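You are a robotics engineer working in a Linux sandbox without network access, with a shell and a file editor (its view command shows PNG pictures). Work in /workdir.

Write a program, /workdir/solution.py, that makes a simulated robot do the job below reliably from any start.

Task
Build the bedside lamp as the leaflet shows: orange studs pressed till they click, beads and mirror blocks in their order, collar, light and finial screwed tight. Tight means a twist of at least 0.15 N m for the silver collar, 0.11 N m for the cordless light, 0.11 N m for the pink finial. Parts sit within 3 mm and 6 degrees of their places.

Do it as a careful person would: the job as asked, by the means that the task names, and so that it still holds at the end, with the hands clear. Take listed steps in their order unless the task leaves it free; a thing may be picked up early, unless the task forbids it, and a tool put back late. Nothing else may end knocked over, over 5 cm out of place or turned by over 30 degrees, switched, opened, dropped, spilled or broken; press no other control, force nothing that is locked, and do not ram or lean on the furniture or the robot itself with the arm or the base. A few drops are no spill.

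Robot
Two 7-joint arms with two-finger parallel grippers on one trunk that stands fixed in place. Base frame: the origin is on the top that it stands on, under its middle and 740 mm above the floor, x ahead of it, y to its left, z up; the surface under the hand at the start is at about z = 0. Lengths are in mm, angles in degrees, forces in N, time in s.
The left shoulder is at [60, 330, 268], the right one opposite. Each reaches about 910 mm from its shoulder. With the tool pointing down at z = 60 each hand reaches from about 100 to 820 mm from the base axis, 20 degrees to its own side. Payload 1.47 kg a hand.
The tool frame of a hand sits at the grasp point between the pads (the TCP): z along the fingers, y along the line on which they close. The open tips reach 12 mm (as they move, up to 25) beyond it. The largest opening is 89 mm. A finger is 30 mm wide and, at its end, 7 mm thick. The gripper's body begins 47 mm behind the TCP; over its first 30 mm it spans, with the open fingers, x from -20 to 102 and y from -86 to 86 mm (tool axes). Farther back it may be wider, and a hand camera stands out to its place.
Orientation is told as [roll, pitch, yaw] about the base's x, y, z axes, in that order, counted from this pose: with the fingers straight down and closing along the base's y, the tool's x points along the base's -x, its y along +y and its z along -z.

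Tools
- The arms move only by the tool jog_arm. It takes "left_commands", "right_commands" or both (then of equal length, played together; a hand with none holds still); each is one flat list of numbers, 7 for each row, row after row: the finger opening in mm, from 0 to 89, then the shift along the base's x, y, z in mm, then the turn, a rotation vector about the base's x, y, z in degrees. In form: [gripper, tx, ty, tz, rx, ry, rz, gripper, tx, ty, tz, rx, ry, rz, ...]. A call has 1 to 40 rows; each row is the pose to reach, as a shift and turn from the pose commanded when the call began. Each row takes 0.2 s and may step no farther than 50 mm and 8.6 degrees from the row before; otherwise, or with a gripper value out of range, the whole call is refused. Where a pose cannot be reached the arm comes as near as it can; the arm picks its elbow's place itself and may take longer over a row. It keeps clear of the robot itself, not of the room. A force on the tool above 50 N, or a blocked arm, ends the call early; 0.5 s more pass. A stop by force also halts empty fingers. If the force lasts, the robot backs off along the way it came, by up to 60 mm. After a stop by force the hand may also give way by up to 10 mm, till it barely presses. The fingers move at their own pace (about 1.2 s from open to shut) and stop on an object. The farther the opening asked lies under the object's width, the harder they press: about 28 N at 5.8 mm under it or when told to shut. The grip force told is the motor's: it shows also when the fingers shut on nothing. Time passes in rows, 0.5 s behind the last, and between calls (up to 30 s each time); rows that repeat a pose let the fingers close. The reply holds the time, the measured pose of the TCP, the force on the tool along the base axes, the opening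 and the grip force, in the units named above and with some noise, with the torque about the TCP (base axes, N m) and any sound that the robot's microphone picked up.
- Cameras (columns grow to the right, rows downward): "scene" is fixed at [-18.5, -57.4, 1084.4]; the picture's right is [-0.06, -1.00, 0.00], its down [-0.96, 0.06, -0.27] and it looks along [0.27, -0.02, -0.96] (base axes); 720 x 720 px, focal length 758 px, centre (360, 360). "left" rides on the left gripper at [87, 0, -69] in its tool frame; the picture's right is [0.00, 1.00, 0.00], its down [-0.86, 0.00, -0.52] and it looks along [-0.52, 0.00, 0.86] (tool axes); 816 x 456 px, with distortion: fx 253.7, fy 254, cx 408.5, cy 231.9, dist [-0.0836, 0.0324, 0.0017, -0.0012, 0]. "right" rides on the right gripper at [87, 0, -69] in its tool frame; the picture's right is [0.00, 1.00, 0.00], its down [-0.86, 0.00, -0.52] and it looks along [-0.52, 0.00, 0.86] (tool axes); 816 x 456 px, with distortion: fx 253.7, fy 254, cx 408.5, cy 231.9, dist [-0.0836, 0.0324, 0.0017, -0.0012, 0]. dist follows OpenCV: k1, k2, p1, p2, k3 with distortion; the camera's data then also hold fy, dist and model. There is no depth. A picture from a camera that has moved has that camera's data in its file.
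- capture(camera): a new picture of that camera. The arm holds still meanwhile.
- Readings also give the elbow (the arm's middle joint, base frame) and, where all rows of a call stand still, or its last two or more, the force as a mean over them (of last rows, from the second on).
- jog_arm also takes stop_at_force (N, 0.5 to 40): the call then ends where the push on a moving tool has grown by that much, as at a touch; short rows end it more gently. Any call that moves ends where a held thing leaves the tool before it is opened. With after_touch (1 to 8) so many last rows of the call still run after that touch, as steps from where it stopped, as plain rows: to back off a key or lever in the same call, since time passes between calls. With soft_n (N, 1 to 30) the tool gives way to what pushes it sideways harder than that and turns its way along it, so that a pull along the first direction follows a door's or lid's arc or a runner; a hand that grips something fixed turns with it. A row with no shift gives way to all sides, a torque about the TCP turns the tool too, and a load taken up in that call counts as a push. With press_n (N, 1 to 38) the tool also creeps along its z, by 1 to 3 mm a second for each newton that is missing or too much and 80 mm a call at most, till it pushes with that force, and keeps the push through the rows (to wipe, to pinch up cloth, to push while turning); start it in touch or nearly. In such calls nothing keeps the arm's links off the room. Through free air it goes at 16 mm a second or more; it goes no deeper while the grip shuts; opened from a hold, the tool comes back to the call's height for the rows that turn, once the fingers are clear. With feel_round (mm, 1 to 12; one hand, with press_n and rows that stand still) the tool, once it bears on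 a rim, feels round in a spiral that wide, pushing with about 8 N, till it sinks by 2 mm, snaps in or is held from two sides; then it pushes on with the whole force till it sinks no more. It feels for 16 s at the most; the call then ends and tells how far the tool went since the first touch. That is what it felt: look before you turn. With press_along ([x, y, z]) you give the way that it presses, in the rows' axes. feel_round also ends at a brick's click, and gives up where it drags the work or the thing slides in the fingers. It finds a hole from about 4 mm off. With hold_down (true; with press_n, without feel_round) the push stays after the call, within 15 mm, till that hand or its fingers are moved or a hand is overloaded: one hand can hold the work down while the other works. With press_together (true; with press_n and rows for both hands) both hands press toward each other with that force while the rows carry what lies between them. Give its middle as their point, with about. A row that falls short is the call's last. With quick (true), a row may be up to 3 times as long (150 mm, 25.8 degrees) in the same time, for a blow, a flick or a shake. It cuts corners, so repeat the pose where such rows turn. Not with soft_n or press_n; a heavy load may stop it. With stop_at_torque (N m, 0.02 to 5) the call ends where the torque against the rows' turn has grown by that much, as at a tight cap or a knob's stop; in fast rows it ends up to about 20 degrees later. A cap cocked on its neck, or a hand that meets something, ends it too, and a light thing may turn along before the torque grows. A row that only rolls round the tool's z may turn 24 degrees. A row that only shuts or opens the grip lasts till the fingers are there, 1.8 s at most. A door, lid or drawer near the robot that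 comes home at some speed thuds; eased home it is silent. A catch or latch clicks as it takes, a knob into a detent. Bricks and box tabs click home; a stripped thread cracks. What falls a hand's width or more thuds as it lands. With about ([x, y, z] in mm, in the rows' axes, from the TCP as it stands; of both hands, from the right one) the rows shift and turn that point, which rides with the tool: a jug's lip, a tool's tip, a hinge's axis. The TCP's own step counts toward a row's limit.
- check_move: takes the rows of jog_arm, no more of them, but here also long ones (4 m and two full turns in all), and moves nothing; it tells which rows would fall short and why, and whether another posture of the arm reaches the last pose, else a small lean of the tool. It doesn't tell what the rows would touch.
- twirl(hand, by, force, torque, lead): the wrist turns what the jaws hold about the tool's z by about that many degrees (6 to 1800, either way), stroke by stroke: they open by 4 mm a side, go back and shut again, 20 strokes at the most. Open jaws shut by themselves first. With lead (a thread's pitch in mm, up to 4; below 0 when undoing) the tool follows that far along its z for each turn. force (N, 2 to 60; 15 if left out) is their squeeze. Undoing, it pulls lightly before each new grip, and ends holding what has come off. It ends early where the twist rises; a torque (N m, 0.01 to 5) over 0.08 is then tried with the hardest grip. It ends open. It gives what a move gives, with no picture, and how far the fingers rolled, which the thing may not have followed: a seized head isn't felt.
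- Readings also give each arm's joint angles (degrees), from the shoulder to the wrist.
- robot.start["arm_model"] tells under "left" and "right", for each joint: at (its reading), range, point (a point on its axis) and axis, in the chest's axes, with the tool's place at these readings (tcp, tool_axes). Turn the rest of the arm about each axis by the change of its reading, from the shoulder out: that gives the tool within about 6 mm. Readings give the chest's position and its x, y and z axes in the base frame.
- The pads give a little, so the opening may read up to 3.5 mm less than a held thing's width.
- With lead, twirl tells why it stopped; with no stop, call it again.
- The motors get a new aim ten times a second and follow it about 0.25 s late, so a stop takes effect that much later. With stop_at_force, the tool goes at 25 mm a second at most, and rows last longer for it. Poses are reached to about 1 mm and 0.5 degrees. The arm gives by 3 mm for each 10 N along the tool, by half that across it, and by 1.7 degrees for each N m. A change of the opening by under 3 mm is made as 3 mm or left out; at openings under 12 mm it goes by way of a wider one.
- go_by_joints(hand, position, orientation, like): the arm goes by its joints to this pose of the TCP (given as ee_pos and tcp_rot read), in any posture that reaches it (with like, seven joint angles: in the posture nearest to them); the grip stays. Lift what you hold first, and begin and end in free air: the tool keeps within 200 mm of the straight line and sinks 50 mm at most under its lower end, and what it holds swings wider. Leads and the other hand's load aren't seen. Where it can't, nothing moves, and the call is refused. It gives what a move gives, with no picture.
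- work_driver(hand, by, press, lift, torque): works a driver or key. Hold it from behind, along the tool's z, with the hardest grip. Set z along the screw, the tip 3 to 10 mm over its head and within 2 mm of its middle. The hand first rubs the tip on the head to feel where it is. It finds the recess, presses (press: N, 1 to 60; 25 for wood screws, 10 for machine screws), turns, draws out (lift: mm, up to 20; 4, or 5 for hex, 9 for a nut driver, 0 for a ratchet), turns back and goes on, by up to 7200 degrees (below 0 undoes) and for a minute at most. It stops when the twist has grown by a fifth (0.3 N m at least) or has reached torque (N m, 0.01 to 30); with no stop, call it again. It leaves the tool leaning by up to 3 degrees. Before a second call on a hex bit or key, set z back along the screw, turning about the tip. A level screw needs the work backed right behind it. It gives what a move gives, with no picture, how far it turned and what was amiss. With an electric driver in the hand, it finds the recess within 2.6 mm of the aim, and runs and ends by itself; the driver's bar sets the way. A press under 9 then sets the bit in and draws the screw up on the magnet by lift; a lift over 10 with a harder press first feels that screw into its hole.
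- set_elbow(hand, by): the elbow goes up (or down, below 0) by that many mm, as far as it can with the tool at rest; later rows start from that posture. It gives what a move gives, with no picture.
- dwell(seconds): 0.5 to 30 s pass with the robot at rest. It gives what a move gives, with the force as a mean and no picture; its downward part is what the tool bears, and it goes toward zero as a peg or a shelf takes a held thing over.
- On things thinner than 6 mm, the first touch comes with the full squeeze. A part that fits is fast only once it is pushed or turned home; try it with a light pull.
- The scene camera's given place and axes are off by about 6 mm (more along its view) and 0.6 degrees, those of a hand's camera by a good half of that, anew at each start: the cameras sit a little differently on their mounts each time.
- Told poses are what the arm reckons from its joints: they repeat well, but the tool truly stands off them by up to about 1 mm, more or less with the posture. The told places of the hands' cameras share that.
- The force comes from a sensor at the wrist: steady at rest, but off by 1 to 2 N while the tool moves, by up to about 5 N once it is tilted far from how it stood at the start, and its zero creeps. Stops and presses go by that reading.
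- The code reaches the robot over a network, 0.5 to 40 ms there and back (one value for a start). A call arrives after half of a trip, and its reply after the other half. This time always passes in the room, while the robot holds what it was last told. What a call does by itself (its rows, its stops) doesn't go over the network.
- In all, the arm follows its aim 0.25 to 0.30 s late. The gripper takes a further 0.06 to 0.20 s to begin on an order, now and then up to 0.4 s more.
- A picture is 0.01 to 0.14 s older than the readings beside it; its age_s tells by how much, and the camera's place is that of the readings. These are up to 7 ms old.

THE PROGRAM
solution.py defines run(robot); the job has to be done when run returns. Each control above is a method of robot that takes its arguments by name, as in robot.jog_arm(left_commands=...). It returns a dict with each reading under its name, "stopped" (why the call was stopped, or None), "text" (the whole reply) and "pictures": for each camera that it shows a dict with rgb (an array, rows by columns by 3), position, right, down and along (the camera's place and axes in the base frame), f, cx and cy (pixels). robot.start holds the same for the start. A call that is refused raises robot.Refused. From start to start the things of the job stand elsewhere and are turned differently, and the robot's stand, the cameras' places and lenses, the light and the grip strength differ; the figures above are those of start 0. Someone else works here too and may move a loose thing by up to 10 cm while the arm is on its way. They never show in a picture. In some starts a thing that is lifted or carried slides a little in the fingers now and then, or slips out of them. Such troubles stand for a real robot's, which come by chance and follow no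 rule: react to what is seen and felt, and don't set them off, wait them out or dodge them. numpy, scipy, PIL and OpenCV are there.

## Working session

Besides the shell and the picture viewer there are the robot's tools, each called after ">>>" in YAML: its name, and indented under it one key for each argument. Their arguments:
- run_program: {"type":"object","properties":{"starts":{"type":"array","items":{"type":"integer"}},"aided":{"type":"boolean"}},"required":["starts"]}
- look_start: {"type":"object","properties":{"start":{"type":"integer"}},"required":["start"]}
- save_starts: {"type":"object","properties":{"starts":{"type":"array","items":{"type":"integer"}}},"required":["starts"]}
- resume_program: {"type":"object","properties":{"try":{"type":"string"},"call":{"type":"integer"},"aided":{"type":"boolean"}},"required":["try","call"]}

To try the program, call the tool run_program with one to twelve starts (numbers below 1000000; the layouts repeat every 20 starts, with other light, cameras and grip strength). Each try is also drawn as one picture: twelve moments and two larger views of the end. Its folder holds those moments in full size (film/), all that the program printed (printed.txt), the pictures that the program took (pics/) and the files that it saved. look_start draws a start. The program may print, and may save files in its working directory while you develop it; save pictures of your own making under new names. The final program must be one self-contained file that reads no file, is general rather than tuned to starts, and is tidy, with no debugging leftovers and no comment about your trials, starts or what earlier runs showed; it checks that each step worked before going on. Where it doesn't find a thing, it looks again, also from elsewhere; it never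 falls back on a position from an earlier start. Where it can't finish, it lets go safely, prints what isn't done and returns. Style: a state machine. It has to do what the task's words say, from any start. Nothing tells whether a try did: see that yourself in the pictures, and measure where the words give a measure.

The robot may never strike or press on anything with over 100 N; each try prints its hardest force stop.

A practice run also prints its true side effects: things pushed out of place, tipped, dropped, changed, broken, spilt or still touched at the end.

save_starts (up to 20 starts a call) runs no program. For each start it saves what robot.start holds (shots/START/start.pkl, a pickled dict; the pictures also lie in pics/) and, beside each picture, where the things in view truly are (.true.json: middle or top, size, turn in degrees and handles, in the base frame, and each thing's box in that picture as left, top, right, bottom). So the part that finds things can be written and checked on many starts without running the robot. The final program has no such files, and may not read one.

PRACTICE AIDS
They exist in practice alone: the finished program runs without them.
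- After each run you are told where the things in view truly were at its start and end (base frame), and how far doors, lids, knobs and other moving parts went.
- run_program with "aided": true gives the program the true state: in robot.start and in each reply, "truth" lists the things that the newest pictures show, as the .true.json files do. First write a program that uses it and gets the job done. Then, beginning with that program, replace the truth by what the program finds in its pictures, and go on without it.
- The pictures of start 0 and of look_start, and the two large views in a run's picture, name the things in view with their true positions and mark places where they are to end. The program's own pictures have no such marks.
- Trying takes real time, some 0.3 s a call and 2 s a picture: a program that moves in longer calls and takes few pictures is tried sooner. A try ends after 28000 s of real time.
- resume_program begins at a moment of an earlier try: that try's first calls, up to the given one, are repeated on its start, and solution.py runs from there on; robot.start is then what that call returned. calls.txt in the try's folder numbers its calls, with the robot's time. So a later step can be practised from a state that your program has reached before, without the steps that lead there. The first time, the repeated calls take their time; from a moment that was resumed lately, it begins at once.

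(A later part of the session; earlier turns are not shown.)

```bash
cd /workdir; cat src/h_builder.py
```

```text
# ----------------------------------------------------------------------------- the job

OVERVIEW = ((290, 400, 340, 180, 16), (290, 130, 340, 180, 16), (230, 130, 340, 180, -10), (330, 400, 340, 180, -15),
            (350, 60, 240, 180, 0), (350, 60, 330, 90, 0), (350, 60, 330, 270, 0), (350, 60, 240, 20, 0),
            (350, 0, 400, 180, 0))
MOST_SETBACKS, MOST_STATES = 14, 160     # in one step of the leaflet
FEELING_PUSH, STUD_PUSH, HARDEST_PUSH = 8, 30, 40


class LampBuilder:
    """The state machine: each state does one thing, checks it and returns the next state."""

    def __init__(self, robot):
        self.room = Room()
        self.arms = left, right = [Arm(robot, side, self.room) for side in ("left", "right")]
        left.other, right.other = right, left
        self.room.columns = left.chain.column + right.chain.column
        self.arm = left
        self.part = None         # the part that is being worked on
        self.begin_step()

    def begin_step(self):
        self.setbacks = self.states = 0
        self.room.begin_step()
        self.home = False        # sound or touch have told that the step's part is home
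        self.searched = False    # it did not show in its place and has been looked for round the lamp

    @property
    def step(self):
        return self.room.step

    def run(self):
        state = self.survey
        while state:
            note('STATE', state.__name__, len(self.room.built), 'sb', self.setbacks, 't', round(time.time() - T0), round(self.arm.reply['time']))  # DEV
            self.states += 1
            for arm in self.arms:
                arm.variety = min(self.setbacks, 4)
            try:
                state = state()
            except Setback as setback:
                self.report(setback)
                state = self.recover
            except Exception: note('CRASH', traceback.format_exc()); print('CRASH'); self.setbacks += 3; state = self.recover  # DEV
            if state and (self.setbacks > MOST_SETBACKS or self.states > MOST_STATES):
                state = self.give_up()

    def report(self, setback):
        print(f"Step {len(self.room.built) + 1}: {setback}.")
        note('SETBACK', setback)  # DEV
        self.setbacks += 1

    def enter(self, approaches):
        """Takes an arm to the start of the first approach that the robot confirms."""
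        refused = []
        for approach in approaches:
            if not any(map(approach.is_like, refused)):
                self.arm = approach.arm.other
                self.arm.park()
                self.arm = approach.arm
                if self.arm.reaches(approach):
                    return approach
                refused.append(approach)
                if len(refused) > 8:
                    break
        raise Setback("no arm can get there")

    # Finding things

    def free_arms(self):
        return [arm for arm in self.arms if not arm.load]

    def look_from(self, approaches):
        approach = self.enter(approaches)
        self.arm.opening = FULL_OPEN
        self.arm.move(approach.position, approach.frame)
        if self.arm.width < FULL_OPEN - 1.5:
            self.arm.set_opening(FULL_OPEN)
        return self.arm.look()

    def look_at(self, point, distance, earlier, subject=None):
        """A picture of a point, from another side than the earlier ones."""
        arms, solids = self.free_arms(), self.room.solids(subject)
        nearest = max(arms, key=lambda arm: arm.sign * point[1] + 60 * (arm is self.arm))
        return self.look_from(chain(viewpoints([nearest], point, distance, earlier, solids, subject),
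                                    viewpoints(arms, point, distance + 70, earlier, solids, subject)))

    def overview(self):
        """Pictures of the whole mat and what lies round it."""
        views, aside = [], 25 * heading(100 * self.setbacks) * (self.setbacks > 0)
        turns = np.array([0, -20, 20, -40, 40, -60, 60])
        for arm, (x, y, z, yaw, lean) in product(self.free_arms(), OVERVIEW):
            position = np.array([x, arm.sign * y, max(z, self.room.top() + 60)]) + aside
            frames = np.array([hand_frame(arm.sign * yaw + turned, lean) for turned in turns])
            approaches = list(cheapest([arm], np.tile(position, (len(turns), 1)), frames, np.abs(turns) / 4,
                                       [(FULL_OPEN, 0, 0)], self.room.solids()))
            if approaches:
                views.append(self.look_from(approaches))
        return views

    def missing(self):
        room = self.room
        needed = Counter([step.kind for step in LEAFLET[len(room.built):]] + [room.lamp] * (room.base is None))
        needed.subtract(part.kind for part in room.loose + [arm.load for arm in self.arms if arm.load])
        return list(needed.elements())

    def find_missing(self, views, around=None):
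        for large in (True, False):
            self.room.search([kind for kind in self.missing() if kind.large == large], views, around)

    def lose(self, part):
        """Forgets a part that is not where it seemed to be."""
        self.room.loose.remove(part)
        self.room.phantoms.append(part)
        self.room.last_seen = part.centre
        raise Setback(f"the {part.kind.name} is not where it was")

    def survey(self):
        """Finds the mat, the base and every part, and calibrates the cameras on them and on the fingers."""
        room, mounts = self.room, [arm.mount for arm in self.arms]
        views = self.overview()
        fingers = [(view.fingers, [view], FIXED) for view in views]
        adjust(fingers, (24, 16, 10, 6, 3), mounts)
        room.measure_mat(views)
        marks = [resting(kind, spot, room.floor(spot)) for kind in (STUD, PINK_BEAD, BLUE_BEAD)
                 for spot in room.spots(kind, views)[:4]]
        adjust(fingers + [(mark, room.best_views(mark.centre, views, most=30), SLIDING) for mark in marks],
               (12, 10, 8, 6, 4, 3), mounts)
        room.measure_mat(views)
        self.find_missing(views)
        adjust(fingers + [(part, room.best_views(part.centre, views, most=30), SLIDING)
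                          for part in room.parts() if part.tilt < 1], (3, 2, 2, 2), mounts)
        note('mounts', *[m.error.round(1) for m in mounts], 'mat', room.mat.centre - room.mat.half, room.mat.centre + room.mat.half, 'missing', [k.name for k in self.missing()])  # DEV
        for part in room.parts(): audit('survey', part, views)  # DEV
        if room.base is None or len(self.missing()) > 4:
            room.base, room.loose = None, []
            raise Setback("the kit does not show")
        return self.choose

    def search(self):
        """Looks for what is missing: first round where it was, then everywhere."""
        room, kind, known = self.room, self.step.kind, list(self.room.loose)
        around, room.last_seen = room.last_seen, None
        if around is None:
            views = self.overview()
        else:
            views = []
            for _ in range(3):
                views.append(self.look_at(around * [1, 1, 0] + UP * MAT_TOP, 230, views))
            room.forget_moved(views, around)
        self.find_missing(views, around)
        for part in room.loose: part in known or audit('found', part, views)  # DEV
        strays = [part for part in room.loose if part.kind is kind and part not in known]
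        if room.unchecked and strays and kind not in self.missing():
            self.part = strays[0]
            return self.examine
        if around is None and (room.base is None or self.lacks_part()):
            room.phantoms, room.unchecked = [], room.unchecked or room.base is not None
            raise Setback(f"the {kind.name if room.base else 'lamp'} is nowhere to be seen")
        return self.choose

    def lacks_part(self):
        return all(part.kind is not self.step.kind for part in self.room.loose + [arm.load for arm in self.arms if arm.load])

    def choose(self):
        """Decides what to do next for the leaflet's step."""
        room = self.room
        if len(room.built) == len(LEAFLET):
            return self.finish
        if room.base and room.unchecked:
            return self.check
        if room.last_seen is not None or room.base is None or self.lacks_part():
            return self.search
        for arm in self.arms:
            if arm.load:
                self.arm = arm
                return self.carry if self.is_ready(arm.load) and self.setbacks % 3 < 2 else self.set_down
        parts = [part for part in room.loose if part.kind is self.step.kind]
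        if self.step.kind is SHADE:
            parts = [part for part in room.loose if part.kind is FINIAL and apart(part.foot, room.base.foot) < 140] or parts
        if self.part not in parts or self.setbacks % 4 == 3:
            self.part = min(parts, key=lambda part: (part is self.part, apart(part.centre, self.arm.position)))
        return self.examine

    def examine(self):
        """Looks at the part from close by, from side after side, till it is sure how it lies."""
        part, views = self.part, []
        point = part.at(part.kind.grip) if part.kind is SHADE else part.centre
        for distance in (130, 100, 100, 100):
            views.append(self.look_at(point, distance, views, part))
            if len(views) > 1:
                best, *others = self.room.locate(part.kind, part.centre, views)
                audit('examine', best, views, [(round(p.tilt), round(p.evidence)) for p in [best] + others[:4]])  # DEV
                if best.score < max(SURE_SCORE - 0.015 * self.setbacks, LEAST_SCORE):
                    self.lose(part)
                if all(other.evidence < 0.7 * best.evidence for other in others if angle_between(other.axis, best.axis) > 20):
                    break
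        part.foot, part.frame, part.score = best.foot, best.frame, best.score
        self.room.unchecked = False
        return self.pick

    # Handling loose parts

    def is_ready(self, load):
        return load.kind is self.step.kind and can_fit(load)

    def hover(self, approaches):
        """Brings the opened fingers to right before a part."""
        approach = self.enter(approaches)
        self.arm.opening = approach.opening
        self.arm.move(approach.position + approach.way_out * 45, approach.frame)
        return approach

    def close_on(self, part, position, frame):
        """Goes the last stretch, shuts the fingers and tells whether they hold the part."""
        arm, opening = self.arm, self.arm.opening
        arm.move(position, frame, stop_at_force=10)
        arm.set_opening(0)
        if abs(arm.width - part.kind.width) > 4.5:
            arm.set_opening(opening)
            return False
        arm.load = part.seen_from(arm.position, arm.frame)
        arm.load.foot[1] -= arm.load.at(part.kind.grip)[1]
        return True

    def sight_load(self, view):
        """The load as the picture shows it, shifted across the fingers."""
        arm = self.arm
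        part = arm.held
        adjust([(part, [view], np.c_[arm.frame.T[:2] * 2, np.zeros((2, 3))])], (6, 4, 3, 2, 2))
        rate(part, [view])
        in_hand(arm, view, part)  # DEV
        return part.seen_from(arm.position, arm.frame)

    def pick(self):
        """Takes the part up after a last look; if it is hemmed in, its nearest neighbour comes first."""
        room, part = self.room, self.part
        approaches = grips(self.arms, part)
        best = next(approaches, None)
        if best is None:
            near = [other for other in room.loose if other is not part and apart(other.centre, part.centre) < 150]
            if not near:
                self.lose(part)
            self.part = min(near, key=lambda other: apart(other.centre, part.centre) - other.kind.radius)
            return self.examine
        approach = self.hover(chain([best], approaches))
        note('   grip', part.seen_from(approach.position, approach.frame).at(part.kind.grip).round(1), (part.axis @ approach.frame).round(2), 'opening', approach.opening, 'cost', round(approach.cost, 1))  # DEV
        arm, view, before = self.arm, self.arm.look(), part.foot
        adjust([(slide(part, [view], 4.0), [view], SLIDING[:2])], (3, 2, 2))
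        audit('hover', rate(part, [view]), [view], (part.foot - before).round(1))  # DEV
        if rate(part, [view]).score < LEAST_SCORE * 0.8:
            self.lose(part)
        room.last_seen = part.centre
        if not self.close_on(part, approach.position + part.foot - before, approach.frame):
            raise Setback(f"the fingers did not close on the {part.kind.name}")
        room.loose.remove(part)
        room.last_seen, self.home, self.searched = None, False, False
        if self.is_ready(arm.load):
            arm.load = self.sight_load(arm.look())
        arm.rise()
        return self.carry if self.is_ready(arm.load) else self.set_down

    def set_down(self):
        """Puts the load on a free spot of the mat, to be looked at and taken anew."""
        arm = self.arm
        approach = self.enter(set_downs(arm))
        arm.move(approach.position + UP * 25, approach.frame)
        self.sight_load(arm.look())  # DEV
        arm.jog(approach.position - UP * 1.5, approach.frame, pace=3.0, stop_at_force=4)
        if not arm.is_at(approach.position, approach.frame, 18.0):
            raise Setback("the way down to the mat is blocked")
        self.part = landed(arm.release())
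        note('   set down', self.part.centre.round(), 'tilt', round(self.part.tilt))  # DEV
        self.room.loose.append(self.part)
        arm.rise()
        return self.choose

    # Fitting a part to the lamp

    def sight_lamp(self, view):
        """Brings the lamp's place up to date, by its base or, under the shade, by its top part."""
        room, whole = self.room, self.step.kind not in (SHADE, FINIAL)
        mark = room.on_base(Part(room.lamp, np.zeros(3), np.eye(3)) if whole else room.built[-1])
        before = mark.foot
        adjust([(slide(mark, [view], 6.0), [view], SLIDING)], (3, 2, 2))
        audit('lamp', rate(mark, [view]), [view], (mark.foot - before).round(1))  # DEV
        if rate(mark, [view]).score < LEAST_SCORE:
            return False
        room.base.foot = room.base.foot + mark.foot - before
        if whole:
            room.base.frame = mark.frame
        return True

    def lose_lamp(self):
        self.arm.rise()
        self.room.base, self.room.last_seen = None, self.room.base.foot
        raise Setback("the lamp is not where it was")

    def over_place(self, height):
        """Where the TCP is when the load's foot stands this high over its place."""
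        return self.room.place.at(height) - self.arm.frame @ self.arm.load.foot

    def height_left(self):
        return (self.arm.position - self.over_place(0))[2]

    def carry(self):
        """Brings the load right over its pin or post, watching both."""
        arm, step = self.arm, self.step
        approach = self.enter(fittings(arm))
        last, sighted = step.lead_in + 8, False
        for height in (last + 22, last) if self.height_left() > last + 40 else (last,):
            view = arm.look()
            seen = self.sight_load(view)
            if (np.linalg.norm(seen.foot - arm.load.foot) > 2.5 + self.setbacks / 4
                    or seen.score < 0.45 * arm.load.score and self.setbacks < 2):
                self.report(f"the {step.kind.name} has slid in the fingers")
                return self.set_down
            if step.kind is not SHADE:
                view.cover(arm.held.points())
            sighted |= self.sight_lamp(view)
            if not sighted:
                self.lose_lamp()
            arm.move(self.over_place(height), approach.frame, stop_at_force=8)
        return self.set_stud if step.kind is STUD else self.start_thread if step.kind.twist else self.slide_on

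    def set_stud(self):
        """Feels the stud onto its pin and presses as hard as the grip allows."""
        arm = self.arm
        self.room.clicks = 0
        arm.feel_down(STUD_PUSH, 3)
        note('    left %.1f off %.1f' % (self.height_left(), apart(arm.position, self.over_place(0))))  # DEV
        if not self.room.clicks and (self.height_left() > 4.5 or apart(arm.position, self.over_place(0)) > 5):
            raise Setback("the stud did not find its pin")
        return self.let_go

    def press_stud(self):
        """Presses on a stud that has not clicked, with the shut fingers."""
        touch = self.room.place.at(STUD.height + tip_reach(0.0))
        approach = self.enter(upright_poses(self.arms, touch + UP * 2, range(0, 360, 15), 0.0))
        arm = self.arm
        arm.set_opening(0)
        arm.move(touch + UP * 14, approach.frame)
        arm.jog(touch - UP * 4, pace=1.5, stop_at_force=4)
        note('    touch %.1f' % (arm.position - touch)[2])  # DEV
        if not arm.stopped:
            self.room.unchecked = False
            raise Setback("the stud is not on its pin")
        arm.press_for_click(HARDEST_PUSH)
        arm.rise(8)
        arm.set_opening(STUD.width + SPREAD)
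        if not self.room.clicks:
            self.report("the stud did not click")
        return self.check

    def slide_on(self):
        """Feels the load onto the post, and lowers it as far as the hand can follow."""
        arm, step = self.arm, self.step
        lowest = max(MAT_TOP + POST_TOP - POST_IN_HAND - self.over_place(0)[2], 0)
        for _ in range(3):
            arm.jog(self.over_place(lowest), pace=1.5, stop_at_force=4)
            if self.height_left() > lowest + 4:
                arm.feel_down(FEELING_PUSH, 4)
            note('    left %.1f lowest %.1f' % (self.height_left(), lowest))  # DEV
            if self.height_left() < lowest + 4:
                break
            if self.height_left() > step.lead_in - 8:
                raise Setback(f"the {step.kind.name} did not slide on")
        self.home = self.height_left() < 4 or not step.kind.square
        return self.let_go

    def start_thread(self):
        """Sets the load on its thread; on the rim of that it stands some 4 mm higher."""
        arm = self.arm
        arm.jog(self.over_place(0), pace=1.2, stop_at_force=5)
        note('    left %.1f' % self.height_left())  # DEV
        if self.height_left() > 5.5:
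            before = self.height_left()
            arm.feel_down(FEELING_PUSH, 3)
            note('    left %.1f' % self.height_left())  # DEV
            if self.height_left() > max(before - 2, 5.5):
                raise Setback(f"the {self.step.kind.name} did not find its thread")
        return self.screw

    def screw(self):
        """Turns the part till the twist has risen to what holds it tight."""
        arm, kind, lowest = self.arm, self.step.kind, self.over_place(0)[2]
        arm.relax()
        self.room.unchecked, arm.load, arm.opening = True, None, kind.width + SPREAD
        for _ in range(4):
            arm.call("twirl", hand=arm.side, by=720, force=25, torque=kind.twist,
                     lead=kind.pitch * (arm.position[2] > lowest))
            note('    rolled', arm.reply.get('fingers rolled'), arm.reply.get('strokes'))  # DEV
            self.home = "torque asked" in (arm.stopped or "")
            if self.home:
                break
        else:
            self.report(f"the {kind.name} does not get tight")
        arm.set_opening(kind.width + SPREAD)
        return self.check

    def let_go(self):
        self.room.unchecked = True
        self.arm.release()
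        return self.check

    def check(self):
        """Looks, from up to three sides, whether the step's part sits in its place."""
        room, kind, arm = self.room, self.step.kind, self.arm
        views, sighted, part = [], False, None
        while len(views) < 3 and not part:
            if views or apart(arm.position, room.place.foot) > 30:
                views.append(self.look_at(room.place.at(kind.height * 0.8), 90, views, room.place))
            else:
                arm.rise(50 if kind is STUD else np.inf)
                views.append(arm.look())
            sighted = sighted or self.sight_lamp(views[-1])
            part = room.locate_fitted(views)
        if not (part or sighted):
            self.lose_lamp()
        if not (part or self.searched):
            self.searched, room.last_seen = True, room.place.foot
            self.report(f"the {kind.name} does not show in its place")
            return self.search
        if not (room.clicks if kind is STUD else self.home):
            return self.press_stud if kind is STUD and self.setbacks % 3 < 2 else self.take_hold
        room.built.append(Part(kind, self.step.place, room.base.frame.T @ (part or room.place).frame))
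        self.begin_step()
        return self.choose

    def take_hold(self):
        """Grips the part where it sits: that turns a block square, and a stud or a thread can be tried."""
        room, place, kind = self.room, self.room.place, self.step.kind
        approach = self.hover(grip for grip in grips(self.arms, place) if not (kind is STUD or kind.twist)
                              or can_fit(place.seen_from(grip.position, grip.frame)))
        if not self.close_on(place, approach.position, approach.frame):
            room.unchecked = False
            raise Setback(f"the {kind.name} is not on the lamp")
        if kind.twist:
            return self.screw
        if kind is STUD:
            room.clicks = 1      # if it holds and does not pop, it has clicked unheard
            return self.let_go if self.arm.is_held_back() and room.clicks else self.set_stud
        self.home = True
        return self.let_go

    # Setbacks and the end

    def sits_on_lamp(self):
        """Whether the load is on its pin, post or thread, where the hand must not pull at it."""
        arm, step = self.arm, self.step
        return (self.room.base and arm.load.kind is step.kind and apart(arm.position, self.over_place(0)) < 6
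                and self.height_left() < step.lead_in + 4 and (self.height_left() < step.lead_in - 6 or arm.is_held_back()))

    def recover(self):
        """Gets the hand free and up, and starts over on the step."""
        room, arm = self.room, self.arm
        if arm.load and self.sits_on_lamp():
            return self.let_go
        if room.base and room.last_seen is not None and apart(room.last_seen, room.place.foot) < 12:
            room.unchecked = True
        arm.stand()
        arm.rise()
        return self.choose if room.base or room.loose or room.built or arm.load else self.survey

    def finish(self):
        for self.arm in self.arms:
            self.arm.park()
        print("The lamp is built.")

    def give_up(self):
        """Lets go of what is held, takes the hands away and tells what is left to do."""
        for self.arm in self.arms:
            with suppress(Setback):
                if self.arm.load and self.sits_on_lamp():
                    self.let_go()
                elif self.arm.load:
                    self.set_down()
            with suppress(Setback):
                self.arm.park()
        left = [step.kind.name for step in LEAFLET[len(self.room.built):]]
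        print("Not done:", ", ".join(left or ["taking the hands clear"]) + ".")


def run(robot):
    LampBuilder(robot).run()
    dump()  # DEV
```

```bash
cd /workdir; cat src/a_geometry.py src/b_robot.py src/c_kit.py
```

```text
"""Builds the bedside lamp: studs, beads and mirror blocks, collar, light, shade, finial.

Lengths are in mm, angles in degrees, forces in N. Every place is found anew with the
hand cameras; only the shapes of the robot and of the kit are known beforehand.
"""
from collections import Counter
from contextlib import suppress
from dataclasses import dataclass, field
from itertools import chain, islice, product

import cv2
import numpy as np
from scipy.spatial.transform import Rotation

UP = np.array([0.0, 0.0, 1.0])
TOOL_DOWN = np.diag([-1.0, 1.0, -1.0])


class Setback(Exception):
    """A step did not go as planned; the state machine looks again and retries."""


# ----------------------------------------------------------------------------- geometry

def unit(v):
    return v / np.maximum(np.linalg.norm(v, axis=-1, keepdims=True), 1e-9)


def turn(vector):
    """Rotation matrix of a rotation vector."""
    return Rotation.from_rotvec(vector, degrees=True).as_matrix()


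def turn_between(start, end):
    """Rotation vector that takes one orientation to another."""
    return Rotation.from_matrix(end @ np.swapaxes(start, -1, -2)).as_rotvec(degrees=True)


def heading(angle):
    return np.array([np.cos(np.radians(angle)), np.sin(np.radians(angle)), 0.0])


def bearing(v):
    return np.degrees(np.arctan2(v[1], v[0]))


def wrap(angle, period=360.0):
    return (angle + period / 2) % period - period / 2


def angle_between(a, b):
    return np.degrees(np.arccos(np.clip(a @ b, -1.0, 1.0)))


def apart(a, b):
    """Distance seen from above."""
    return float(np.hypot(a[0] - b[0], a[1] - b[1]))


def hand_frame(yaw, lean=0.0):
    """Tool axes; a positive lean raises the camera's side of the hand."""
    return turn(UP * yaw) @ turn([0.0, lean, 0.0]) @ TOOL_DOWN


def upright_frame(axis, yaw=0.0):
    """Axes of a thing that was turned by yaw and then tipped so that its z lies along axis."""
    hinge = np.cross(UP, axis)
    hinge = unit(hinge) if np.linalg.norm(hinge) > 1e-6 else np.array([1.0, 0.0, 0.0])
    return turn(hinge * angle_between(UP, axis)) @ turn(UP * yaw)


@dataclass
class Solid:
    """A box, or with round set a cylinder along its z, that the robot keeps clear of."""
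    centre: np.ndarray
    half: np.ndarray
    frame: np.ndarray = field(default_factory=lambda: np.eye(3))
    round: bool = False

    @classmethod
    def box(cls, low, high):
        low, high = np.array(low, float), np.array(high, float)
        return cls((low + high) / 2, (high - low) / 2)

    @classmethod
    def rod(cls, a, b, radius):
        a, b = np.array(a, float), np.array(b, float)
        half = np.array([radius, radius, np.linalg.norm(b - a) / 2])
        return cls((a + b) / 2, half, upright_frame(unit(b - a)), True)

    def distance(self, points):
        local = np.abs((points - self.centre) @ self.frame)
        if self.round:
            local = np.stack([np.hypot(local[..., 0], local[..., 1]), local[..., 2]], -1)
        over = local - (self.half[1:] if self.round else self.half)
        outside = np.maximum(over, 0)
        return np.sqrt((outside * outside).sum(-1)) + np.minimum(over.max(-1), 0)


def clearance(solids, points, radii=0.0, enough=40.0):
    """Least gap between the solids and each set of points (the last axis but one)."""
    gap = np.full(points.shape[:-2], enough)
    flat = points.reshape(-1, 3)
    low, high = flat.min(0), flat.max(0)
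    for solid in solids:
        reach = np.abs(solid.frame) @ solid.half + enough + np.max(radii)
        if np.all(solid.centre + reach > low) and np.all(solid.centre - reach < high):
            gap = np.minimum(gap, (solid.distance(points) - radii).min(-1))
    return gap


# ----------------------------------------------------------------------------- the robot's shape

FULL_OPEN = 89.0
SPREAD = 14.0        # by which the open fingers are wider than a part
POST_IN_HAND = 45.0  # how far a post can reach in behind the TCP
FINGER_HALF_WIDTH = 16.0
LENS = np.array([87.0, 0.0, -69.0])
GIVE = np.array([0.15, 0.15, 0.3])   # mm for each newton, with the tool pointing down
STAND = [Solid.rod((0, 0, 0), (0, 0, 28), 53), Solid.rod((0, 0, 0), (0, 0, 75), 40),
         Solid.box((-106, -27, 71), (76, 27, 99)), Solid.rod((0, 0, 97), (-170, 0, 750), 22)]


def tip_reach(opening):
    """How far the finger tips stand beyond the TCP; they swing on links 55 mm long."""
    return np.sqrt(55.0 ** 2 - (opening / 2 - 9.0) ** 2) - 30.0


def lattice(xs, ys, zs):
    return np.stack(np.meshgrid(xs, ys, zs, indexing="ij"), -1).reshape(-1, 3)


def finger_points(opening):
    """Points on both fingers and their links, in the tool frame."""
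    tip, inner = tip_reach(opening), opening / 2
    across = np.linspace(-FINGER_HALF_WIDTH, FINGER_HALF_WIDTH, 5)
    one = np.vstack([lattice(across, [inner, inner + 7], [tip, tip - 6]),
                     lattice(across, [inner, inner + 14], tip - np.array([12, 24, 36, 48])),
                     lattice([-7, 7], [inner + 26], [tip - 46]),
                     lattice([-7, 7], [62 + max(0, opening - 18) * 0.34], [-46, -58, -72])])
    return np.vstack([one, one * [1, -1, 1]])


def body_points():
    """Points on the gripper's body, the box on its back and the camera, in the tool frame."""
    around = np.radians(np.arange(0, 360, 18))
    oval = np.sign([np.cos(around), np.sin(around)]) * np.abs([np.cos(around), np.sin(around)]) ** 0.7
    rings = [np.c_[oval[0] * x, oval[1] * y, np.full(len(around), z)] for z, x, y in
             ((-47, 24, 52), (-72, 28, 53), (-98, 31, 51), (-124, 34, 47), (-150, 37, 41), (-185, 37, 37))]
    camera = lattice([-13, 13], [-13, 0, 13], [-26, -13, 0]) @ turn([0, -31.1, 0]).T + LENS
    bracket = np.vstack([np.linspace([37, y, -120], [78, y, -92], 5) for y in (-7, 7)])
    return np.vstack(rings + [lattice([-12, 0, 12], np.linspace(-40, 40, 7), [-47]), camera, bracket,
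                              lattice([-44, -56], [-18, -6, 6, 18], [-80, -100, -121])])


BODY = body_points()


def placed(points, position, frame):
    """Points given in a frame, for one pose or an array of poses."""
    return points @ np.swapaxes(frame, -1, -2) + position[..., None, :]


class Chain:
    """Kinematics of one arm, for many postures at once."""
    LINK_RADII = np.array([72.0, 72, 72, 72, 70, 62, 58, 62, 78, 52, 46])

    def __init__(self, model, origin):
        self.at = np.array(model["at"], float)
        self.low, self.high = np.array(model["range"], float).T
        self.points = np.array(model["point"], float) + origin
        self.axes = unit(np.array(model["axis"], float))
        self.tcp = np.array(model["tcp"], float) + origin
        self.frame = Rotation.from_matrix(np.array(model["tool_axes"], float).T).as_matrix()
        self.cross = np.array([np.cross(np.eye(3), axis) for axis in self.axes])
        self.shoulder = self.points[0]
        self.foot = foot = self.shoulder * [1, 1, 0]
        self.column = [Solid.rod(foot, foot + UP * 90, 68), Solid.rod(foot, self.shoulder + UP * 45, 58),
                       Solid.box(foot + [-105, -30, 0], foot + [0, 30, 70])]

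    def forward(self, q):
        """Tool position, tool axes, joint points and joint axes of postures q."""
        angles = np.radians(q - self.at)[..., None, None]
        frame, shift = np.tile(np.eye(3), (len(q), 1, 1)), np.zeros((len(q), 3))
        points, axes = [], []
        for i, cross in enumerate(self.cross):
            points.append(frame @ self.points[i] + shift)
            axes.append(frame @ self.axes[i])
            frame = frame @ (np.eye(3) + np.sin(angles[:, i]) * cross + (1 - np.cos(angles[:, i])) * (cross @ cross))
            shift = points[i] - frame @ self.points[i]
        return frame @ self.tcp + shift, frame @ self.frame, np.stack(points, 1), np.stack(axes, 1)

    def pose(self, q):
        position, frame, _, _ = self.forward(q[None])
        return position[0], frame[0]

    def follow(self, q, position, frame, steps=4, settle=False):
        """Least joint motion to a pose, as the robot does it; settle also raises the elbow."""
        q = np.array(q, float)
        for step in range(steps + 1):
            at, axes, points, spins = self.forward(q)
            error = np.c_[(position - at) / 300, np.radians(turn_between(axes, frame))]
            if step == steps:
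                return q, np.abs(error).max(1) < 0.004
            jacobian = np.concatenate([np.cross(spins, at[:, None] - points) / 300, spins], 2)
            flipped = np.swapaxes(jacobian, 1, 2)
            inverse = jacobian @ np.linalg.inv(flipped @ jacobian + 1e-4 * np.eye(6))
            move = (inverse @ error[..., None])[..., 0]
            if settle and step < steps - 3:
                wish = np.radians(-q * [0, 0, 0.4, 0, 0.1, 0, 0])[..., None]
                move += (wish - inverse @ (flipped @ wish))[..., 0]
            q += np.degrees(move * np.minimum(1, 0.5 / (np.abs(move).max(1, keepdims=True) + 1e-9)))
            if settle:
                q[:, 6] = wrap(q[:, 6])
                q[:, :6] = np.clip(q[:, :6], self.low[:6], self.high[:6])

    def solve(self, position, frame):
        """Elbow-up postures for an array of poses, and which of them reach their pose."""
        wrist = position - frame[:, :, 2] * 200 - self.shoulder
        q = np.tile([0.0, -10.0, 0.0, 120.0, 0.0, 60.0, 0.0], (len(position), 1))
        q[:, 0] = np.degrees(np.arctan2(wrist[:, 1], wrist[:, 0])) * self.axes[0, 2]
        _, axes, _, spins = self.forward(q)
        roll = np.einsum("ni,ni->n", np.cross(axes[:, :, 1], frame[:, :, 1]), spins[:, 6])
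        q[:, 6] = np.degrees(np.arctan2(roll, np.einsum("ni,ni->n", axes[:, :, 1], frame[:, :, 1])))
        return self.follow(q, position, frame, 22, settle=True)

    def slack(self, q):
        """Degrees left to the nearest joint limit or to a stretched elbow."""
        return np.minimum(np.minimum(q - self.low, self.high - q).min(-1), q[..., 3] - 30)

    def links(self, q):
        """Centres of the balls that wrap the arm's links, from the shoulder to the flange."""
        points = self.forward(q)[2]
        shoulder, elbow, wrist, flange = points[:, 1], points[:, 3], points[:, 5], points[:, 6]
        return np.stack([shoulder + (elbow - shoulder) * s for s in (0.25, 0.5, 0.75, 1)]
                        + [elbow + (wrist - elbow) * s for s in (0.2, 0.4, 0.6, 0.8, 1)]
                        + [wrist + (flange - wrist) * s for s in (0.55, 1)], 1)


def hand_outlines(opening):
    """The convex pieces of the gripper that show in its camera's picture, in the tool frame."""
    tip, inner = tip_reach(opening), opening / 2
    finger = np.vstack([lattice([-14, 14], [inner, inner + 7], [tip]),
                        lattice([-16, 16], [inner, inner + 14], [tip - 12, tip - 48])])
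    link = np.vstack([lattice([-17, 17], [inner, inner + 30], [tip - 44]), lattice([-17, 17], [25, 90], [-60])])
    return [finger, link, finger * [1, -1, 1], link * [1, -1, 1], lattice([-24, 24], [-52, 52], [-47, -80])]


# ----------------------------------------------------------------------------- the kit

PLAIN, BRIGHT, DARK = np.zeros(3), np.array([1.0, 0, 0]), np.array([-1.0, 0, 0])
TINTS = {"orange": [0, 1, 0], "blue": [0, -1, 0], "pink": [0, 0, 1]}


def edge(point, along, one, other, crease=True, weight=1.0, tint=PLAIN):
    """A sample of an edge: its middle, the stretch it stands for and the normals of its two faces.

    An edge that is no crease shows only as part of the outline. The tint tells how the part differs
    there from what lies behind it.
    """
    return np.array([point, along, one, other, [crease, weight, 0], tint], float)


def turned_edges(profile, sides=36, sharp=50.0, weight=1.0, tint=PLAIN):
    """Edge samples of a turned or square piece, given as (radius, height) from its foot up."""
    profile = np.array(profile, float)
    slopes = unit(np.diff(profile, axis=0))
    outward = np.c_[slopes[:, 1], -slopes[:, 0]]
    half = 180.0 / sides
    corner = 1 / np.cos(np.radians(half)) if sides == 4 else 1.0
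    rows = []

    def add(a, b, *looks):
        count = int(np.ceil(np.linalg.norm(b - a) / 4))
        rows.extend(edge(a + (b - a) * (i + 0.5) / count, (b - a) / count, *looks) for i in range(count))

    for angle in np.arange(sides) * 2 * half:
        left, right = ([heading(angle + side) * r * corner + UP * z for r, z in profile] for side in (-half, half))
        faces, following = ([heading(angle + side) * r + UP * z for r, z in outward] for side in (0, 2 * half))
        for i in range(len(profile)):
            below, above = faces[max(i - 1, 0)], faces[min(i, len(faces) - 1)]
            if below is above and abs(below[2]) == 1 and profile[i, 0] < 5:
                add(*(left[i], right[i])[::int(below[2])], below, above, True, 2 * weight, BRIGHT)
            else:
                add(left[i], right[i], below, above, below is above or angle_between(below, above) > sharp, weight, tint)
            if i and profile[i, 1] > profile[i - 1, 1]:
                add(right[i - 1], right[i], below, following[i - 1], False, weight, tint)
    return np.array(rows)


def moved_edges(edges, position, frame=np.eye(3)):
    edges = np.concatenate([edges[:, :4] @ frame.T, edges[:, 4:]], 1)
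    edges[:, 0] += position
    return edges


def dot_edges(middle, radius, weight):
    """The rim of a small bright face that looks up."""
    return np.array([edge(middle + heading(angle) * radius, heading(angle - 90) * radius * np.pi / 6, UP, UP, True, weight, BRIGHT)
                     for angle in range(0, 360, 30)])


def spoke_edges(inner, outer, height, width):
    return np.array([edge(heading(angle) * r + heading(angle + 90) * side + UP * height, heading(angle) * 4, UP, UP)
                     for angle in (0, 120, 240) for r in np.arange(inner, outer, 4) for side in (-width / 2, width / 2)])


def finger_edges():
    """The outline of the fully open fingers as their camera sees it, in the tool frame."""
    x, y, z = np.eye(3)
    lines = (((14, 52.5, -2), (14, 52.5, 9), x, y), ((14, 53.5, -22), (14, 53.5, -10), x, y),
             ((14, 47.5, 11.35), (14, 51.5, 11.35), x, z), ((-10, 44.4, 10.2), (9, 44.4, 10.2), -y, z),
             ((-14.4, 44.4, -12), (-14.4, 44.4, 6), -y, -x))
    one = np.array([edge(point, np.subtract(b, a) / 4, face, other, tint=DARK)
                    for a, b, face, other in lines for point in np.linspace(a, b, 4)])
    return np.vstack([one, moved_edges(one, 0, np.diag([1, -1, 1]))])


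@dataclass(eq=False)
class Kind:
    """Shape and look of a part; heights count from its foot along its axis."""
    name: str
    colour: str
    blocks: tuple            # (radius, from, to) of the solids that wrap it
    edges: np.ndarray
    period: int = 0          # turn about its axis after which it looks the same; 0 if round
    tilts: tuple = ()        # tilts at which it can come to rest, other than upright
    wobble: float = 5.0      # tilt from which it still falls back on its foot
    grip: float = 0.0        # height that goes between the pads
    depth: float = 0.0       # how far the finger tips reach beyond that
    width: float = 0.0       # the opening that it is held with
    twist: float = 0.0       # N m to which it is screwed, somewhat over the least that is asked
    pitch: float = 1.25      # of its thread

    def __post_init__(self):
        self.radius, self.height = self.blocks[0][0], self.blocks[-1][2]
        self.square, self.large = self.period in (90, 360), self.radius > 30


def bead(colour, look):
    profile = ((4, 0), (12.5, 0), (16.5, 2.5), (16.5, 10.5), (12.5, 13), (4, 13))
    edges = turned_edges(profile, sharp=90, tint=TINTS.get(look, PLAIN))
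    return Kind(colour + " bead", look, ((16.5, 0, 13),), edges, tilts=(28, 90), wobble=40, grip=6.5, depth=4.5, width=31.5)


FINGERS = Kind("fingers", "black", ((0, 0, 0),), finger_edges())
MAT_TOP = 10.0
PLATE_TOP, POST_TOP = 22.0, 167.0
PINS = np.array([[36.0, 36, 0], [-36, 36, 0], [-36, -36, 0], [36, -36, 0]])
STUD = Kind("orange stud", "orange", ((9, 0, 18),),
            turned_edges(((2.7, 0), (8.6, 0), (8.6, 12.8), (3.8, 18), (0, 18)), sharp=80, tint=TINTS["orange"]),
            tilts=(90, 180), wobble=28, grip=8, depth=4.5, width=17.3)
BLACK_BEAD, PINK_BEAD, BLUE_BEAD = bead("black", "dark"), bead("pink", "pink"), bead("blue", "blue")
BLOCK = Kind("mirror block", "pale", ((14, 0, 28),), turned_edges(((4.3, 0.7), (13.8, 0.7), (13.8, 27.3), (4.3, 27.3)), 4),
             period=90, tilts=(25, 90), wobble=25, grip=20, depth=17.5, width=27.9)
COLLAR = Kind("silver collar", "pale", ((14.5, 0, 16), (4, 16, 24)), np.vstack(
    [turned_edges(((4, 0), (14.4, 0), (14.4, 15.5), (0, 15.5))), turned_edges(((3.2, 19), (3.2, 24), (0, 24)), 12)]),
    tilts=(28, 90, 146), wobble=36, grip=8, depth=5, width=27.5, twist=0.21)
LIGHT = Kind("cordless light", "pale", ((21, 0, 54), (3, 54, 73)), np.vstack(
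    [turned_edges(((4, 0), (21, 0), (21, 12))), turned_edges(((21, 12), (21, 53), (0, 53))),
     turned_edges(((2.5, 57), (2.5, 72), (0, 72)), 12)]), tilts=(90,), grip=40, depth=10, width=39.5, twist=0.16)
SHADE = Kind("lamp shade", "pale", ((62.5, 0, 74), (12.5, 74, 82)), np.vstack(
    [turned_edges(((62.4, 0), (62.4, 74), (0, 74)), 48), turned_edges(((12.5, 82), (3, 82)), 24),
     spoke_edges(18, 58, 72.3, 3.7)]), period=120, grip=79.5, depth=4.5, width=24.0)
FINIAL = Kind("pink finial", "pink", ((12, 0, 22),),
              turned_edges(((3, 0), (12, 0), (12, 15.5), (4, 22), (0, 22)), sharp=80, tint=TINTS["pink"]),
              tilts=(90, 180), wobble=30, grip=8, depth=5, width=23.0, twist=0.16, pitch=0.8)


@dataclass(eq=False)
class Part:
    """A part with the place of its foot's middle and its axes."""
    kind: Kind
    foot: np.ndarray
    frame: np.ndarray
    score: float = 0.0
    evidence: float = 0.0

    @property
    def axis(self):
        return self.frame[:, 2]

    @property
    def tilt(self):
        return angle_between(UP, self.axis)

    @property
    def yaw(self):
        return bearing(self.frame[:, 0])

    @property
    def centre(self):
        """Middle of its body."""
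        return self.at(self.kind.blocks[0][2] / 2)

    @property
    def bottom(self):
        """Height of its lowest point."""
        return self.points()[:, 2].min() if self.tilt > 1 else self.foot[2]

    def at(self, height):
        return self.foot + self.axis * height

    def is_same(self, other):
        return other is not None and other.kind is self.kind and np.linalg.norm(other.foot - self.foot) < 10

    def moved(self, position, frame):
        """The same part as seen from outside a frame that stands at this pose."""
        return Part(self.kind, frame @ self.foot + position, frame @ self.frame, self.score)

    def seen_from(self, position, frame):
        return self.moved(-position @ frame, frame.T)

    def points(self):
        return placed(self.kind.edges[::3, 0], self.foot, self.frame)

    def solids(self):
        return [Solid(self.at((low + high) / 2), np.array([r, r, (high - low) / 2]), self.frame, not self.kind.square)
                for r, low, high in self.kind.blocks]


@dataclass(eq=False)
class Step:
    """One step of the leaflet."""
    kind: Kind
    place: np.ndarray        # of the part's foot, in the axes of the lamp's base
    lead_in: float           # how far over that place it meets its pin or post

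    @property
    def part(self):
        return Part(self.kind, self.place, np.eye(3))


STACK = ((BLACK_BEAD, 22), (BLOCK, 35), (PINK_BEAD, 63), (BLOCK, 76), (BLUE_BEAD, 104), (BLOCK, 117), (BLACK_BEAD, 145))
LEAFLET = ([Step(STUD, pin + UP * PLATE_TOP, 8.5) for pin in PINS]
           + [Step(kind, UP * height, POST_TOP - height) for kind, height in STACK]
           + [Step(COLLAR, UP * 158, 9), Step(LIGHT, UP * 174.6, 7.5), Step(SHADE, UP * 158.6, 17), Step(FINIAL, UP * 240.6, 7)])


def lamp_shape(steps):
    """The lamp after so many steps, by the marks that show best: its plate, studs, bare pins and bare post."""
    edges = [turned_edges(((50, 20), (0, 20)), 4, weight=0.6)]
    edges += [moved_edges(STUD.edges, step.place) for step in LEAFLET[:steps] if step.kind is STUD]
    edges += [dot_edges(pin + UP * 30.5, 2.4, 4) for pin in PINS[steps:]]
    if steps < len(PINS) + len(STACK):
        edges.append(turned_edges(((4, 140), (4, 166), (0, 166)), 12, sharp=100))
    return Kind("lamp base", "dark", ((50, 0, PLATE_TOP), (4, PLATE_TOP, POST_TOP)), np.vstack(edges),
                period=360 if 0 < steps < len(PINS) else 90)


LAMPS = [lamp_shape(steps) for steps in range(len(LEAFLET) + 1)]
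```

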